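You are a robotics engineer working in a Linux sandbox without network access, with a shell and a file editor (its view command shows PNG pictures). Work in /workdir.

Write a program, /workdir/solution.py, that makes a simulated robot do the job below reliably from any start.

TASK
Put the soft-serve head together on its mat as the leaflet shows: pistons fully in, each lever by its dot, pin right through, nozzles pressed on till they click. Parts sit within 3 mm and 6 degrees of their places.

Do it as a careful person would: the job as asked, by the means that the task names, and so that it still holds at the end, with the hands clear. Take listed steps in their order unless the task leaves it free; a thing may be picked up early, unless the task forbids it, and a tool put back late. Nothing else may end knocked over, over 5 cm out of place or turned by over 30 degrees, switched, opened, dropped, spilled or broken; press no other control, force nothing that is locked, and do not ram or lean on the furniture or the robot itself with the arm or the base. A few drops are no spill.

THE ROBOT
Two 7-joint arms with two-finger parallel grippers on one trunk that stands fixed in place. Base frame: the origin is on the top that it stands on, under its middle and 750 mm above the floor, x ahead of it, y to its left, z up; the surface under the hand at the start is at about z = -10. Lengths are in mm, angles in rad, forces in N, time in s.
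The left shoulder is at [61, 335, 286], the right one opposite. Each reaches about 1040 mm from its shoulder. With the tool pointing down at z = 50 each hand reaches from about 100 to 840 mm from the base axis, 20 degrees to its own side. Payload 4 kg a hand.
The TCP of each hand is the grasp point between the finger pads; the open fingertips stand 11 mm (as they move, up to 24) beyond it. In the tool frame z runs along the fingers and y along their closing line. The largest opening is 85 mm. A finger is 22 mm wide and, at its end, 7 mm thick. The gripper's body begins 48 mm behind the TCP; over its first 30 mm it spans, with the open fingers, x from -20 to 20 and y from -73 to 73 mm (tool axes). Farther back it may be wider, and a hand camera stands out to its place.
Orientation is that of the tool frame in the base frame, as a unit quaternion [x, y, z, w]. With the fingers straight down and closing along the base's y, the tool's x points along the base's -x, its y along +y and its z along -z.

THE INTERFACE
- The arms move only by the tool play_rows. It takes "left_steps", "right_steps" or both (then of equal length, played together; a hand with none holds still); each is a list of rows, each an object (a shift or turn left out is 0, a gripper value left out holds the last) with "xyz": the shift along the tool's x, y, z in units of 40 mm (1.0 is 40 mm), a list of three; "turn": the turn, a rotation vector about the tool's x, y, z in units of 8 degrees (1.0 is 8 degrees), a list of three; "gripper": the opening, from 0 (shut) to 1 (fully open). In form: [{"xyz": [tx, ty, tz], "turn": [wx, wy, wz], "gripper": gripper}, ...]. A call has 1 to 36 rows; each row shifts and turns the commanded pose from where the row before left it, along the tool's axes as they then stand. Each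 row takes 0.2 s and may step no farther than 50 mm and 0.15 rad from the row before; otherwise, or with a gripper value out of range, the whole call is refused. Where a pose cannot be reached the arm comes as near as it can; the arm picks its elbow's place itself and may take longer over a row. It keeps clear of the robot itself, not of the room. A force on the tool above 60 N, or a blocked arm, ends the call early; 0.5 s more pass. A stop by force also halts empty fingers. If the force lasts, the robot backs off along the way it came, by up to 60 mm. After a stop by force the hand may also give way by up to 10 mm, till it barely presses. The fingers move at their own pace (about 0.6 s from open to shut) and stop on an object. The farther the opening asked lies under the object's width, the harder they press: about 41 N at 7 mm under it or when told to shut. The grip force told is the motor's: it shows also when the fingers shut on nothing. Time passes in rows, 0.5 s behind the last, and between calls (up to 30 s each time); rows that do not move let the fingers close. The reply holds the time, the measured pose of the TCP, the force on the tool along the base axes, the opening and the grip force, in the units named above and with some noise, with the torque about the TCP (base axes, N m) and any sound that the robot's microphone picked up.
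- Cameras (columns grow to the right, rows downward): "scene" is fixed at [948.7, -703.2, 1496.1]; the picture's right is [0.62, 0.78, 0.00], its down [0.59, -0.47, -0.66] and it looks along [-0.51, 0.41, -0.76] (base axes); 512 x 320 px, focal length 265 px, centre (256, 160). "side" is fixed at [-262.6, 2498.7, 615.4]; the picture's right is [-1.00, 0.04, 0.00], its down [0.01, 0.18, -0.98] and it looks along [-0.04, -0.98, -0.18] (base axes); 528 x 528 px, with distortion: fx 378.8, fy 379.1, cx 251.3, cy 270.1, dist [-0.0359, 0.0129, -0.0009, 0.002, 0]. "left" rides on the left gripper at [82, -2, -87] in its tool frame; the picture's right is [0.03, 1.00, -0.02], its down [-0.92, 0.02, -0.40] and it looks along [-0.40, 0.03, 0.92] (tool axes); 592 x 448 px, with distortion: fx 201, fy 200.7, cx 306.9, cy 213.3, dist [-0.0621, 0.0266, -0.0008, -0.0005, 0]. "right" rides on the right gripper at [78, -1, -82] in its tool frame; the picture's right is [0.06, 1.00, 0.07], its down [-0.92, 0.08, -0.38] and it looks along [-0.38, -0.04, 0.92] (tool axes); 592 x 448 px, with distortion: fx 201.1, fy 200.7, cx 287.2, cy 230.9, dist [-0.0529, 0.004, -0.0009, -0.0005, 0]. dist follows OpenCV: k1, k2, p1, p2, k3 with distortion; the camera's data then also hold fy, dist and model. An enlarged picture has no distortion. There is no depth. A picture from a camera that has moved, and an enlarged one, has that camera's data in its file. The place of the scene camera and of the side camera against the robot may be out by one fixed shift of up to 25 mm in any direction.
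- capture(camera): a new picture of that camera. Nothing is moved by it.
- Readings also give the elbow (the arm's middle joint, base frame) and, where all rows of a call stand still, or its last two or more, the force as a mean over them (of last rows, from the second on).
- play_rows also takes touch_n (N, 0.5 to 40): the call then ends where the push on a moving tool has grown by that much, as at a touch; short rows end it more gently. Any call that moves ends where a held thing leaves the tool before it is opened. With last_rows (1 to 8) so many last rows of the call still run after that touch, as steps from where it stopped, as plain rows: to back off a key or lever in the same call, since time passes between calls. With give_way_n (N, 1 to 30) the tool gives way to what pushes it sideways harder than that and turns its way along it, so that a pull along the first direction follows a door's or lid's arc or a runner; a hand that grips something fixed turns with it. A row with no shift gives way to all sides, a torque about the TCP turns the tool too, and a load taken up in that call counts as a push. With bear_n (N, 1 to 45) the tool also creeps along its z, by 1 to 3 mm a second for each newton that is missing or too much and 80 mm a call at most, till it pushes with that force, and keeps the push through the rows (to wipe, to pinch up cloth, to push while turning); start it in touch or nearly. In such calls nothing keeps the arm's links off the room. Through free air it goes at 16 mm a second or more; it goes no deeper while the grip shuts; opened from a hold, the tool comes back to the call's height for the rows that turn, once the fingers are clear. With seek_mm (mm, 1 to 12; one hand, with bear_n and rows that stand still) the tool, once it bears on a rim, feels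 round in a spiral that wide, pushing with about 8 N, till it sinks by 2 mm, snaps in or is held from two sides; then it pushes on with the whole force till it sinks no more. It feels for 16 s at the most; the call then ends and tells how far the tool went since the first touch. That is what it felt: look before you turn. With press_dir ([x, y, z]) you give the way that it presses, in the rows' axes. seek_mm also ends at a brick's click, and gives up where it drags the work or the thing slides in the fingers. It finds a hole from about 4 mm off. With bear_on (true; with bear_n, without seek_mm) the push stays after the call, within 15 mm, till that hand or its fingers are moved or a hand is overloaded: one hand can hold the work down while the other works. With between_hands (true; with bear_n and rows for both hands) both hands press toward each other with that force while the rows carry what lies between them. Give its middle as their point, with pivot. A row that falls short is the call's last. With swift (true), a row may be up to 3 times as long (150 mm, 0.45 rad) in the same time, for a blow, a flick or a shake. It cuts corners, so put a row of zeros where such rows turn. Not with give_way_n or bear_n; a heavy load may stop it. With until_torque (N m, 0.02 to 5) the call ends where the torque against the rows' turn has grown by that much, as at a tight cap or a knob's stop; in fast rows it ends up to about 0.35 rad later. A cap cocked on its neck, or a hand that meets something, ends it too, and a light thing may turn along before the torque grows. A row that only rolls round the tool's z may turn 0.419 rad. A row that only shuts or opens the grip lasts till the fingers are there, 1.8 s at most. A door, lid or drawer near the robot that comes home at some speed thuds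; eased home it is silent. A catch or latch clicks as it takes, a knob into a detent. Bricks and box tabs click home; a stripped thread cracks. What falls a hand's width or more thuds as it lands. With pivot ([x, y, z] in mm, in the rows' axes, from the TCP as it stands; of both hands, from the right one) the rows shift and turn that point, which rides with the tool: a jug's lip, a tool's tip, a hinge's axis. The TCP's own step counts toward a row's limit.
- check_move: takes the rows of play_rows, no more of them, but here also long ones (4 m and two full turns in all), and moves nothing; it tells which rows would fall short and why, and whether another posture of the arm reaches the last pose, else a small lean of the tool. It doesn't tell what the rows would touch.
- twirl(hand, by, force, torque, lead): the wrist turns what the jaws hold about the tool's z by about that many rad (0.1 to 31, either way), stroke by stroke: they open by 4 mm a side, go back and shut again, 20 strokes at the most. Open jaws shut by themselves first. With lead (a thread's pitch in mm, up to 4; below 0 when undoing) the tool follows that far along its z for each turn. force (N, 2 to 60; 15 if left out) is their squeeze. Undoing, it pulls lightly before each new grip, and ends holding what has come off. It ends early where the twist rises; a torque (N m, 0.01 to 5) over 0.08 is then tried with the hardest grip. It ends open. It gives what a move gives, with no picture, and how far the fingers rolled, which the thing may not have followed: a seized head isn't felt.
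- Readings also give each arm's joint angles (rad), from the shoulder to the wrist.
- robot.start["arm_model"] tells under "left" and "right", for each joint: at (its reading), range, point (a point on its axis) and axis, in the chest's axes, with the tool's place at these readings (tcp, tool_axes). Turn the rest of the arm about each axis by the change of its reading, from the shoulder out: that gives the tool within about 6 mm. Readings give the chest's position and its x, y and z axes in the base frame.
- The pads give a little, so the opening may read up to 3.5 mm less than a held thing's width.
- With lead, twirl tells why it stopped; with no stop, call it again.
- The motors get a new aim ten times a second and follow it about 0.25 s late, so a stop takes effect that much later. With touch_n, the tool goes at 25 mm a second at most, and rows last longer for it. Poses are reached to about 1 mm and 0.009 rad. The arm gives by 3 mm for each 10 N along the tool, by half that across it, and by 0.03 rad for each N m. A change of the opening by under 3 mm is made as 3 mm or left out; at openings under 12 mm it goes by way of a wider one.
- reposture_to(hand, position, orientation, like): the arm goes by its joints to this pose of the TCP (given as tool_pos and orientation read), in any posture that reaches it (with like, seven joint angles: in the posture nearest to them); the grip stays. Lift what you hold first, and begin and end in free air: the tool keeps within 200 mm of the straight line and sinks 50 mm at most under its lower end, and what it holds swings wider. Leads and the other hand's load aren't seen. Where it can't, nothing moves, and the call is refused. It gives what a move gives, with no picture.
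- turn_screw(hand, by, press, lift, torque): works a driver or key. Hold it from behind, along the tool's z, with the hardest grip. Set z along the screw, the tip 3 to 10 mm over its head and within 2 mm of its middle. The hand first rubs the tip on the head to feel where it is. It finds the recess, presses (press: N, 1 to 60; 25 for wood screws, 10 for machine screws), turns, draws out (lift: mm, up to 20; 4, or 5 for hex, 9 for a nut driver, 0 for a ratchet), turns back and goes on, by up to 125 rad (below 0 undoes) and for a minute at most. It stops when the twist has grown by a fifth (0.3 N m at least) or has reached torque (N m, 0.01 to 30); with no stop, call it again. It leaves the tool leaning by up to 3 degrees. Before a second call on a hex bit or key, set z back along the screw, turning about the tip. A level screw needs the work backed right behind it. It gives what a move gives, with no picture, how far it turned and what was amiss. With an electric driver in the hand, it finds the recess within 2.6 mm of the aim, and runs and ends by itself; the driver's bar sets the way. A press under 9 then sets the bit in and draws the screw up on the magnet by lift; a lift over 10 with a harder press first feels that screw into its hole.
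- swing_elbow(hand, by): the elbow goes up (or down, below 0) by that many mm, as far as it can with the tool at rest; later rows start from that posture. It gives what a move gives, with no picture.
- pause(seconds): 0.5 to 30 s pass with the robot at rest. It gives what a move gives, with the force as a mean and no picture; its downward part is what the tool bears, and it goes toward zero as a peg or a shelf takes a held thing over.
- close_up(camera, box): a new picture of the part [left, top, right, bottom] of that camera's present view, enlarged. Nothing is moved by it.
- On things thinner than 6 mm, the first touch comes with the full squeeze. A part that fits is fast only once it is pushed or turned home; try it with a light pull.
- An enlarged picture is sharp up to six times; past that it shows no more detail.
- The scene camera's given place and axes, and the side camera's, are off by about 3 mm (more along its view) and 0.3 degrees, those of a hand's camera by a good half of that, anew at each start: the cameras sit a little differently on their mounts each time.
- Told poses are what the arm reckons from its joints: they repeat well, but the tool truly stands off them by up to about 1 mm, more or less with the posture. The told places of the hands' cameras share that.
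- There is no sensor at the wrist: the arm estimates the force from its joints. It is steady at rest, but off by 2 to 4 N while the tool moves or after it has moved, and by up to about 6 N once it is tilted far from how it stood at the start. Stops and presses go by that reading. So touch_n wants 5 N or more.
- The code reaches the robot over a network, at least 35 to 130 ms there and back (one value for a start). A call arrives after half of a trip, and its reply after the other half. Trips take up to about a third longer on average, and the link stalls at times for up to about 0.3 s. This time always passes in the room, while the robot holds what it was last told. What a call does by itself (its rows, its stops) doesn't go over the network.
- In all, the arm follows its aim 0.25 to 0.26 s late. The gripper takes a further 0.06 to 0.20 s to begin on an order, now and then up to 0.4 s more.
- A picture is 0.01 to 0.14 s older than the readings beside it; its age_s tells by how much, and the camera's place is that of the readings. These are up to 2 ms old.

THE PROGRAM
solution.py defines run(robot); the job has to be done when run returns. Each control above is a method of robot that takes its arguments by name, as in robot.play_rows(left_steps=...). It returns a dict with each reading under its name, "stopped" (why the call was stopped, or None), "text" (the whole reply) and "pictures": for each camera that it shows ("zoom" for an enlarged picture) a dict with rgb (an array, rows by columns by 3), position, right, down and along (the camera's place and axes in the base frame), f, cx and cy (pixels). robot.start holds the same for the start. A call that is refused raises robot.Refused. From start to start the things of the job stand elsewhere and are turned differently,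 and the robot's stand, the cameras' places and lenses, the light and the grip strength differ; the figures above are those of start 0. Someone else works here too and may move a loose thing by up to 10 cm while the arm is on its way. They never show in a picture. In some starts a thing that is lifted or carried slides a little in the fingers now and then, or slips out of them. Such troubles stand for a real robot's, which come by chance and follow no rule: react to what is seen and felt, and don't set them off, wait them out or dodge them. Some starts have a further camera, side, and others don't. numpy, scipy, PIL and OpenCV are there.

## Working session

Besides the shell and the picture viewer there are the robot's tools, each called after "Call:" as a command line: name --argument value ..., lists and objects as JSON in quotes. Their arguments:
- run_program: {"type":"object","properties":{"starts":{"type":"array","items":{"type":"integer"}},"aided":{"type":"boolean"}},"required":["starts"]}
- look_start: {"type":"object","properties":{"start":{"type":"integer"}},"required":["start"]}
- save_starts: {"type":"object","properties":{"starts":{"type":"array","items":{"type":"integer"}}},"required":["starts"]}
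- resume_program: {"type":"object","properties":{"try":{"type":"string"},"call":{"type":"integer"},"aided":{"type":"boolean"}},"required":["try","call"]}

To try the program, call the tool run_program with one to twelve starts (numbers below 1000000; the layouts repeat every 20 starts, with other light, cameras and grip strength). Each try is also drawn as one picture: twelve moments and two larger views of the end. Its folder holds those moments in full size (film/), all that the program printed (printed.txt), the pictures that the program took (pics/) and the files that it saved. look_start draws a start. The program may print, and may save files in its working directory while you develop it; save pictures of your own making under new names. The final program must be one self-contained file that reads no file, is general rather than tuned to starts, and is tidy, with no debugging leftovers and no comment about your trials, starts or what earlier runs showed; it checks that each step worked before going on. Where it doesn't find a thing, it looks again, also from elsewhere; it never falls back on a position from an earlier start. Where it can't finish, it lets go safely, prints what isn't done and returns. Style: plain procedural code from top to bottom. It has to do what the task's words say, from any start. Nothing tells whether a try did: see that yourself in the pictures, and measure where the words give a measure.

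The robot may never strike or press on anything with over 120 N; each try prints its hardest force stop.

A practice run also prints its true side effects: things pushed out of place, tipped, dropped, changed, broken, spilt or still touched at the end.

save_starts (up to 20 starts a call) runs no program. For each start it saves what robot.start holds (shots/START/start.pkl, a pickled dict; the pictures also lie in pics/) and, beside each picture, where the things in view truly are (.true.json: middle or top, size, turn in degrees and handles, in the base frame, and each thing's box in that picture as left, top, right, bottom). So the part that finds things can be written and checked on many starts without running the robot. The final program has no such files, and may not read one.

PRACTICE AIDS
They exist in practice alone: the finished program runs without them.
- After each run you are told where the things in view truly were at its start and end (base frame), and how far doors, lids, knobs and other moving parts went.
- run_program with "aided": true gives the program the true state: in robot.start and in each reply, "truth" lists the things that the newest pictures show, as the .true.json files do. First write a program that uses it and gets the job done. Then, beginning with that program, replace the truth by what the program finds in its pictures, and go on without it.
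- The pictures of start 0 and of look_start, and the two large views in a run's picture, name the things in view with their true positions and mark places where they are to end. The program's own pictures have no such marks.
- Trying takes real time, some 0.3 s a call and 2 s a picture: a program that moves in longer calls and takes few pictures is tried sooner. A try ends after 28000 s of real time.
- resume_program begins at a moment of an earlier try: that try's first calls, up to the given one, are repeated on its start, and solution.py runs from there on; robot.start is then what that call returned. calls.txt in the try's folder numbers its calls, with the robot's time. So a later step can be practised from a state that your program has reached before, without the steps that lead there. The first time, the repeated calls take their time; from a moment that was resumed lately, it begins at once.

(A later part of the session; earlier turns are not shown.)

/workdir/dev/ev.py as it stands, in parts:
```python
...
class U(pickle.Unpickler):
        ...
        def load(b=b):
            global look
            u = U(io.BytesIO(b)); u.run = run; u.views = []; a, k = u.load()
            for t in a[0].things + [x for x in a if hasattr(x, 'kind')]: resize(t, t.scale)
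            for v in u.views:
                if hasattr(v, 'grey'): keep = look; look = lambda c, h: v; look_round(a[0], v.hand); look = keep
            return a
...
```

View /workdir/v/a.jpg

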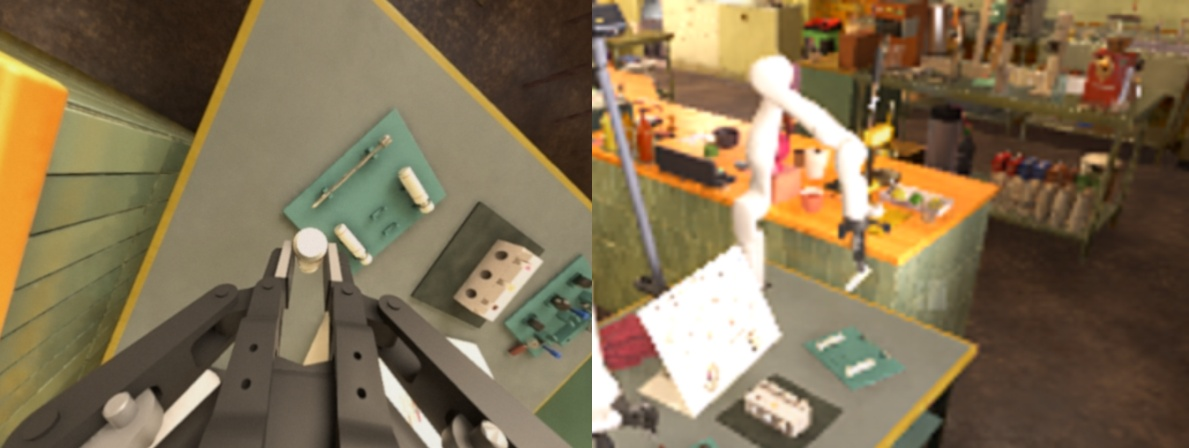

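```bash
cd /workdir && ls shots | tr '\n' ' '; cat > /tmp/x.py <<'EOF'
import json, glob, numpy as np, collections
acc = collections.defaultdict(list)
for d in sorted(glob.glob('/workdir/shots/*')):
    T = {}
    for f in glob.glob(d + '/pics/*.true.json'):
        j = json.load(open(f)); j = j if isinstance(j, list) else j.get('things', j)
        for t in j: T[t['name']] = t
    b = T.get('dispenser block')
    if not b: continue
    a = np.radians([v for k, v in b.items() if 'turn' in k or 'yaw' in k][0]); a = (a + np.pi/2) % np.pi - np.pi/2
    R = np.array([[np.cos(a), -np.sin(a), 0], [np.sin(a), np.cos(a), 0], [0, 0, 1]])
    for n, t in T.items():
        c = t.get('centre') or t.get('top')
        if c: acc[n].append(np.r_[(np.array(c) - b['centre']) @ R + [0, 0, 39], (t.get('size') or [0, 0, 0])[:3]])
print(b)
for n, v in acc.items():
    v = np.array(v); print(n, len(v), v.mean(0).round(), 'sd', v[:, :3].std(0).round(), 'min', v[:, :2].min(0).round(), 'max', v[:, :2].max(0).round())
EOF
python /tmp/x.py
```

```text
0 1 10 1001 11 12 13 14 15 16 18 19 2 20 21 22 23 3 37 4 41 5 54321 57 6 7 8 9 999997 {'name': 'dispenser block', 'centre': [630.0, 116.0, 36.0], 'size': [160.0, 65.0, 81.0], 'yaw': -9.0, 'tilt': 90, 'foot_top_z': [4.0, 69.0], 'box': [165, 184, 218, 267]}
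piston 29 [-56. 288.  26.  22.  22.  92.] sd [19. 38.  1.] min [-85. 231.] max [-15. 366.]
pivot pin 29 [ 23. 381.  26.  16.  16. 167.] sd [32. 19.  0.] min [-44. 333.] max [101. 409.]
brown lever 29 [ -76. -297.   16.   17.   37.   90.] sd [51. 44. 10.] min [-151. -437.] max [  64. -240.]
yellow lever 29 [ 117. -336.   16.   17.   37.   90.] sd [42. 49.  6.] min [   7. -428.] max [ 177. -249.]
pink lever 29 [  27. -293.   38.   17.   37.   90.] sd [26. 47. 18.] min [ -15. -374.] max [  81. -212.]
air bleed stopper 29 [  54. -315.   22.   16.   16.   35.] sd [87. 43.  6.] min [ -92. -374.] max [ 252. -224.]
star nozzle 29 [ -40. -192.   28.   30.   30.   23.] sd [16. 19.  0.] min [ -88. -258.] max [  -8. -165.]
piston drying board 22 [ 16. 312.  14. 196. 255.  28.] sd [19. 22.  1.] min [-21. 261.] max [ 55. 341.]
blue napkin 3 [-526. -364.   18.    0.    0.    0.] sd [0. 0. 1.] min [-526. -364.] max [-526. -363.]
dispenser block 29 [  0.   0.  39. 163.  67.  83.] sd [0. 0. 0.] min [0. 0.] max [0. 0.]
rubber bar mat 19 [ -0.  21.   2. 248. 232.   6.] sd [0. 1. 1.] min [-1. 19.] max [ 1. 22.]
lever drying board 17 [  27. -264.   19.  215.  254.   39.] sd [13. 16.  1.] min [   9. -299.] max [  63. -241.]
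soft-serve head leaflet 24 [-278.   17.  132.  420.  193.  265.] sd [ 4. 56.  1.] min [-283.  -71.] max [-270.  115.]
red t-shirt 1 [-527.  -27.   20.    0.    0.    0.] sd [0. 0. 0.] min [-527.  -27.] max [-527.  -27.]
```

```bash
cd /workdir && wc -l src/*.py && cat src/40_arms.py
```

```text
   221 src/10_geometry.py
   134 src/20_shapes.py
   146 src/30_vision.py
   314 src/40_arms.py
   348 src/50_finding.py
   271 src/60_planning.py
   274 src/70_handling.py
   314 src/80_job.py
   121 src/85_survey.py
  2143 total
# ---------------------------------------------------------------- the arms' reach

HANDS = ("left", "right")
OTHER = {"left": "right", "right": "left"}
SIDE = {"left": 1, "right": -1}
UPPER_ARM, FOREARM, WRIST_TO_TCP = 420.8, 314.4, 309.5
LINK_RADIUS = 50


def shoulder(hand):
    return np.array([60, 330 * SIDE[hand], 285.8])


def joint_signs(hand):
    side = SIDE[hand]
    return np.array([-side, 1, side, 1, side, 1, side])


def forward(hand, joints):
    """The tool's pose, the elbow and the wrist at these joint angles."""
    q = joints * joint_signs(hand)
    upper = turn(q[0] * Z) @ turn(q[1] * Y)
    fore = upper @ turn(q[2] * Z) @ turn(q[3] * Y)
    tool = fore @ turn(q[4] * Z) @ turn(q[5] * Y) @ turn((q[6] + np.pi) * Z)
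    elbow = shoulder(hand) + UPPER_ARM * upper[:, 2]
    wrist = elbow + FOREARM * fore[:, 2]
    return frame(wrist + WRIST_TO_TCP * tool[:, 2], tool), elbow, wrist


def postures(hand, poses):
    """Joint angles with a raised elbow for each pose, and their strain; inf is out of reach."""
    swings = np.array([0, 0.3, -0.3, 0.6, -0.6])
    count = len(poses)
    poses, swing = np.repeat(poses, len(swings), 0), np.tile(swings, count)[:, None]
    to_wrist = poses[:, :3, 3] - WRIST_TO_TCP * poses[:, :3, 2] - shoulder(hand)
    length, line = norm(to_wrist)[:, None], unit(to_wrist)
    up = unit(Z - line * line[:, 2:])
    along = np.minimum((UPPER_ARM ** 2 - FOREARM ** 2 + length ** 2) / (2 * length), UPPER_ARM)
    out = np.cos(swing) * up + np.sin(swing) * np.cross(up, line)
    upper = along * line + np.sqrt(np.maximum(UPPER_ARM ** 2 - along ** 2, 0)) * out
    angles, chain = [], Rotation.identity(len(poses))
    for link in (upper, to_wrist - upper, poses[:, :3, 2]):
        local = chain.inv().apply(unit(link))
        pair = np.c_[np.arctan2(local[:, 1], local[:, 0]), np.arccos(np.clip(local[:, 2], -1, 1))]
        angles.append(pair)
        chain = chain * Rotation.from_euler("ZY", pair)
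    local = chain.inv().apply(-poses[:, :3, 0])
    q = np.c_[np.hstack(angles), np.arctan2(local[:, 1], local[:, 0])]
    room = np.c_[q[:, 3] - 0.33, 2.45 - q[:, 3], q[:, 5] - 0.2, 1.97 - q[:, 5],
                 2.7 - np.abs(q[:, [0, 2, 4]]), 2.85 - np.abs(q[:, 6]), 1.6 - q[:, 1]]
    strain = 2 * swing[:, 0] ** 2 + (np.maximum(1 - room / 0.35, 0) ** 2).sum(1)
    strain = np.where(room.min(1) > 0, strain, np.inf).reshape(count, -1)
    best = np.arange(count), strain.argmin(1)
    return q.reshape(count, -1, 7)[best] * joint_signs(hand), strain[best]


def arm_spine(hand, tool, elbow):
    """Points along the middle of the arm, from the shoulder to the gripper's body."""
    joints = [shoulder(hand), elbow, apply(tool, -WRIST_TO_TCP * Z), apply(tool, -170 * Z)]
    return np.vstack([np.linspace(a, b, 9) for a, b in zip(joints, joints[1:])])


def tool_axes(camera_side, lean=0.0, toward=X):
    """Fingers down with the camera to one side, then with the wrist leant toward a direction."""
    return turn(lean * unit(np.cross(Z, toward))) @ axes_along(-Z, camera_side)


# ---------------------------------------------------------------- room to move

def tool_pose(cell, hand):
    return frame(cell.reading[hand + "_tool_pos"],
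                 Rotation.from_quat(cell.reading[hand + "_orientation"]).as_matrix())


def finger_gap(cell, hand):
    return cell.reading[hand + "_finger_gap"]


def force_on(cell, hand):
    return np.array(cell.reading[hand + "_wrist_force"])


def joint_angles(cell, hand):
    return np.array(cell.reading[hand + "_joint angles"])


def joint_travel(cell, hand, joints):
    return np.abs(joints - joint_angles(cell, hand)).max(-1)


def gripper(cell, hand):
    """The hand's shape and pose as they are now."""
    return gripper_shape(round(finger_gap(cell, hand))), tool_pose(cell, hand)


def known(cell, but=()):
    return [t for t in cell.things if t.pose is not None and not any(t is b for b in but)]


def surroundings(cell, but=(), hand=None, near=None):
    """Points on the known things, or those near a pose, and for a hand on the other hand."""
    bodies = [(t.form, t.pose) for t in known(cell, but)]
    if hand:
        bodies.append(gripper(cell, OTHER[hand]))
    points = np.vstack([apply(pose, form.skin) for form, pose in bodies] + [np.zeros((0, 3))])
    return points if near is None else points[norm(points - near[:3, 3]) < 400]


def clearance(cell, form, pose, points, enough, floor=True):
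    """The room that a shape has from the points and the table, counted up to enough."""
    room = min(enough, lowest(form, pose) - cell.table) if floor else enough
    local = apply(inverse(pose), points)
    near = ((local > form.skin.min(0) - enough) & (local < form.skin.max(0) + enough)).all(1)
    return min(room, distance_to(form, pose, points[near]).min()) if near.any() else room


def arm_clearance(cell, hand, tool, joints, other_spine=None, leaflet=True):
    """The room that the arm's links have from the leaflet and from the other arm."""
    spine = arm_spine(hand, tool, forward(hand, joints)[1])
    room = np.inf
    if other_spine is not None:
        room = norm(spine[:, None] - other_spine).min() - 2 * LINK_RADIUS
    if leaflet and cell.leaflet.pose is not None:
        sheet = apply(cell.leaflet.pose, cell.leaflet.form.skin[::3])
        room = min(room, norm(spine[:, None] - sheet).min() - LINK_RADIUS)
    return room


def arm_fits(cell, hand, tool, other_tool=None):
    """Whether the arm reaches a pose clear of the leaflet, and of the other arm with its tool so placed."""
    (joints,), (strain,) = postures(hand, [tool])
    other_spine = None
    if other_tool is not None:
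        elbow = forward(OTHER[hand], postures(OTHER[hand], [other_tool])[0][0])[1]
        other_spine = arm_spine(OTHER[hand], other_tool, elbow)
    return np.isfinite(strain) and arm_clearance(cell, hand, tool, joints, other_spine) > 20


def spine_now(cell, hand):
    return arm_spine(hand, tool_pose(cell, hand), np.array(cell.reading[hand + "_elbow"]))


def spare_room(cell, hand, tool, joints, points):
    """The room that arm, hand and load would have in a posture, counted up to 30."""
    room = min(clearance(cell, gripper(cell, hand)[0], tool, points, 30),
               arm_clearance(cell, hand, tool, joints, spine_now(cell, OTHER[hand])))
    if held := cell.held[hand]:
        room = min(room, clearance(cell, held.form, tool @ held.in_hand, points, 30))
    return room


def way_is_free(cell, hand, corners, points, margin):
    """Whether a way through these joint angles keeps clear, by the whole margin away from its ends."""
    ends = np.array([tool_pose(cell, hand)[:3, 3], forward(hand, corners[-1])[0][:3, 3]])
    error = ends[0] - forward(hand, corners[0])[0][:3, 3]
    for leg, (first, last) in enumerate(zip(corners, corners[1:])):
        swept = np.abs((last - first) * [3, 3, 3, 2, 1.5, 1.5, 0.6]).max()
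        for share in np.linspace(0, 1, 3 + int(swept / 0.1))[1:]:
            joints = first + share * (last - first)
            pose = shifted(forward(hand, joints)[0], error * (1 - share) * (leg == 0))
            wanted = margin * min(1, 0.1 + 0.01 * norm(ends - pose[:3, 3]).min())
            if spare_room(cell, hand, pose, joints, points) < wanted:
                return False
    return True


def ways_out(hand, joints):
    """The corners, none or one, by which a posture may be left: ever higher, backward or outward."""
    tool, lift = forward(hand, joints)[0], np.array([0, -1, 0, 0.3, 0, 0.3, 0])
    others, strain = postures(hand, [shifted(tool, 110 * way) for way in (Z, -tool[:3, 2], SIDE[hand] * Y)])
    return [[]] + [[joints + by * lift] for by in (0.12, 0.25, 0.45)] + [[q] for q in others[np.isfinite(strain)]]


# ---------------------------------------------------------------- moving

class Setback(Exception):
    """A step didn't work out; it may be tried again."""


def note(cell, reply, goals):
    """Keeps a move's readings and the poses now commanded. A held part goes along, unless it has slipped out."""
    cell.reading = reply
    cell.clicks += "click" in reply["text"] or "snap" in reply["text"]
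    arrived = not reply["stopped"] and all(
        norm(tool_pose(cell, hand)[:3, 3] - goal[:3, 3]) < 6 + 1.2 * norm(force_on(cell, hand))
        for hand, goal in goals.items())
    cell.aim.update(goals if arrived else {hand: tool_pose(cell, hand) for hand in goals})
    for holder, part in cell.held.items():
        if part:
            part.pose = tool_pose(cell, holder) @ part.in_hand
            if finger_gap(cell, holder) < 0.3 * part.width:
                cell.held[holder] = None
                raise lose(part, "slipped out of the fingers")
    return arrived


def glide_together(cell, goals, speed, **stops):
    """Moves the tools straight to their poses. Tells if they got there."""
    starts = dict(cell.aim)
    ways = {hand: inverse(starts[hand]) @ goal for hand, goal in goals.items()}
    ways = {hand: (way[:3, 3], turn_between(np.eye(4), way)) for hand, way in ways.items()}
    count = min(36, 1 + int(max(max(norm(shift) / (0.2 * speed), norm(twist) / 0.1) for shift, twist in ways.values())))
    rows = {hand + "_steps": [{"xyz": (shift @ turn(twist * i / count) / count / 40).tolist(),
                               "turn": (twist / count / (8 * DEG)).tolist()} for i in range(count)]
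            for hand, (shift, twist) in ways.items()}
    arrived = note(cell, cell.robot.play_rows(**rows, **stops), goals)
    if "on the row's line" in cell.reading["text"]:
        for hand, (shift, twist) in ways.items():
            share = (inverse(starts[hand]) @ tool_pose(cell, hand))[:3, 3] @ shift / (shift @ shift + 1e-9)
            on_line = starts[hand] @ frame(share * shift, turn(np.clip(share, 0, 1) * twist))
            if norm((on_line - tool_pose(cell, hand))[:3, 3]) < 2:
                cell.aim[hand] = on_line
    return arrived


def glide(cell, hand, goal, speed=120, **stops):
    return glide_together(cell, {hand: goal}, speed, **stops)


def set_gap(cell, hand, gap):
    rows = [{"gripper": float(np.clip(gap / FULL_GAP, 0, 1))}]
    note(cell, cell.robot.play_rows(**{hand + "_steps": rows}), {})


def swing_to(cell, hand, joints):
    """Moves the arm by its joints, in shorter legs where a long one is refused. Tells if it got there."""
    pose = forward(hand, joints)[0]
    try:
        return note(cell, cell.robot.reposture_to(
            hand=hand, position=pose[:3, 3].tolist(), like=joints.tolist(),
            orientation=Rotation.from_matrix(pose[:3, :3]).as_quat().tolist()), {hand: pose})
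    except cell.robot.Refused:
        halfway = (joint_angles(cell, hand) + joints) / 2
        return (joint_travel(cell, hand, joints) > 0.4
                and swing_to(cell, hand, halfway) and swing_to(cell, hand, joints))


def travel(cell, hand, goal, margins=(30, 10)):
    """Brings the tool to a pose in free air, going round what is in the way. Tells if it did."""
    start, ((end,), (strain,)) = joint_angles(cell, hand), postures(hand, [goal])
    points = surroundings(cell, [cell.held[hand]], hand)
    if np.isinf(strain) or spare_room(cell, hand, goal, end, points) < 3:
        return False
    pairs = itertools.product(enumerate(ways_out(hand, start)), enumerate(ways_out(hand, end)))
    ways = [first + last + [end] for (i, first), (j, last) in sorted(pairs, key=lambda pair: pair[0][0] + pair[1][0])]
    for margin, way in itertools.product(margins, ways):
        if way_is_free(cell, hand, [start] + way, points, margin):
            return all(swing_to(cell, hand, corner) for corner in way)
    return False


# ---------------------------------------------------------------- looking

def camera_in_tool(start, hand):
    tool = frame(start[hand + "_tool_pos"],
                 Rotation.from_quat(start[hand + "_orientation"]).as_matrix())
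    return inverse(tool) @ as_view(start["pictures"][hand]).told


def hand_view(cell, hand, picture):
    view = as_view(picture, cell.mount[hand], [gripper(cell, h) for h in HANDS])
    view.hand, view.tool = hand, tool_pose(cell, hand)
    return view


def look(cell, hand):
    return hand_view(cell, hand, cell.robot.capture(camera=hand)["pictures"][hand])


def look_at(cell, hand, points, margin=8):
    """An enlarged view that just holds the points."""
    lens = cell.robot.start["pictures"][hand]
    size = np.array(lens["rgb"].shape[1::-1])
    local = apply(inverse(tool_pose(cell, hand) @ cell.camera[hand]), np.reshape(points, (-1, 3)))
    local = np.vstack([local + margin * step for step in (X, -X, Y, -Y)])
    flat = np.clip(local[:, :2] / np.maximum(local[:, 2:], 20), -1.5, 1.5)
    squared = dot(flat, flat)[:, None]
    k1, k2 = lens.get("dist", (0, 0))[:2]
    pixels = lens["f"] * flat * (1 + k1 * squared + k2 * squared ** 2) + [lens["cx"], lens["cy"]]
    low, high = np.clip([pixels.min(0), pixels.max(0)], 0, size)
    half = size * np.clip(((high - low) / size).max(), 0.17, 0.9) / 2
    centre = np.clip((low + high) / 2, half, size - half)
    corners = np.round(np.r_[centre - half, centre + half]).astype(int).tolist()
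    return hand_view(cell, hand, cell.robot.close_up(camera=hand, box=corners)["pictures"]["zoom"])


def slope_up(azimuth, elevation):
    return np.cos(elevation * DEG) * heading(azimuth * DEG) + np.sin(elevation * DEG) * Z


def watch(cell, hand, target, side, distance, camera_side=np.zeros(3)):
    """Brings the hand's camera to see the target from about that side. Tells if it did."""
    sides = [unit(side)] + [slope_up(a, e) for e in (35, 50, 65, 80) for a in range(0, 360, 30)]
    sight = cell.camera[hand] @ frame(axes=axes_along([0, -0.2, 1], X))
    rolls = np.array([frame(axes=turn(a * DEG * Z)) @ inverse(sight) for a in range(0, 360, 30)])
    poses, costs = [], []
    for toward, farther in itertools.product(sides, (1, 1.35, 1.8)):
        tools = frame(target + farther * distance * toward, axes_along(-toward, X)) @ rolls
        poses.append(tools)
        costs.append(3 * norm(toward - unit(side)) + 1.5 * farther - tools[:, :3, 0] @ camera_side)
    poses = np.vstack(poses)
    joints, strain = postures(hand, poses)
    costs = np.concatenate(costs) + strain + 0.3 * joint_travel(cell, hand, joints)
    points = surroundings(cell, [cell.held[hand]], hand)
    roomy = (poses[i] for i in np.argsort(costs)[:np.isfinite(costs).sum()]
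             if spare_room(cell, hand, poses[i], joints[i], points) > 25
             and clearance(cell, gripper_shape(FULL_GAP), poses[i], points, 10) >= 10)
    if not any(travel(cell, hand, pose, [30]) for pose in itertools.islice(roomy, 20)):
        return False
    if not cell.held[hand] and finger_gap(cell, hand) < 60:
        set_gap(cell, hand, FULL_GAP)
    return True
```

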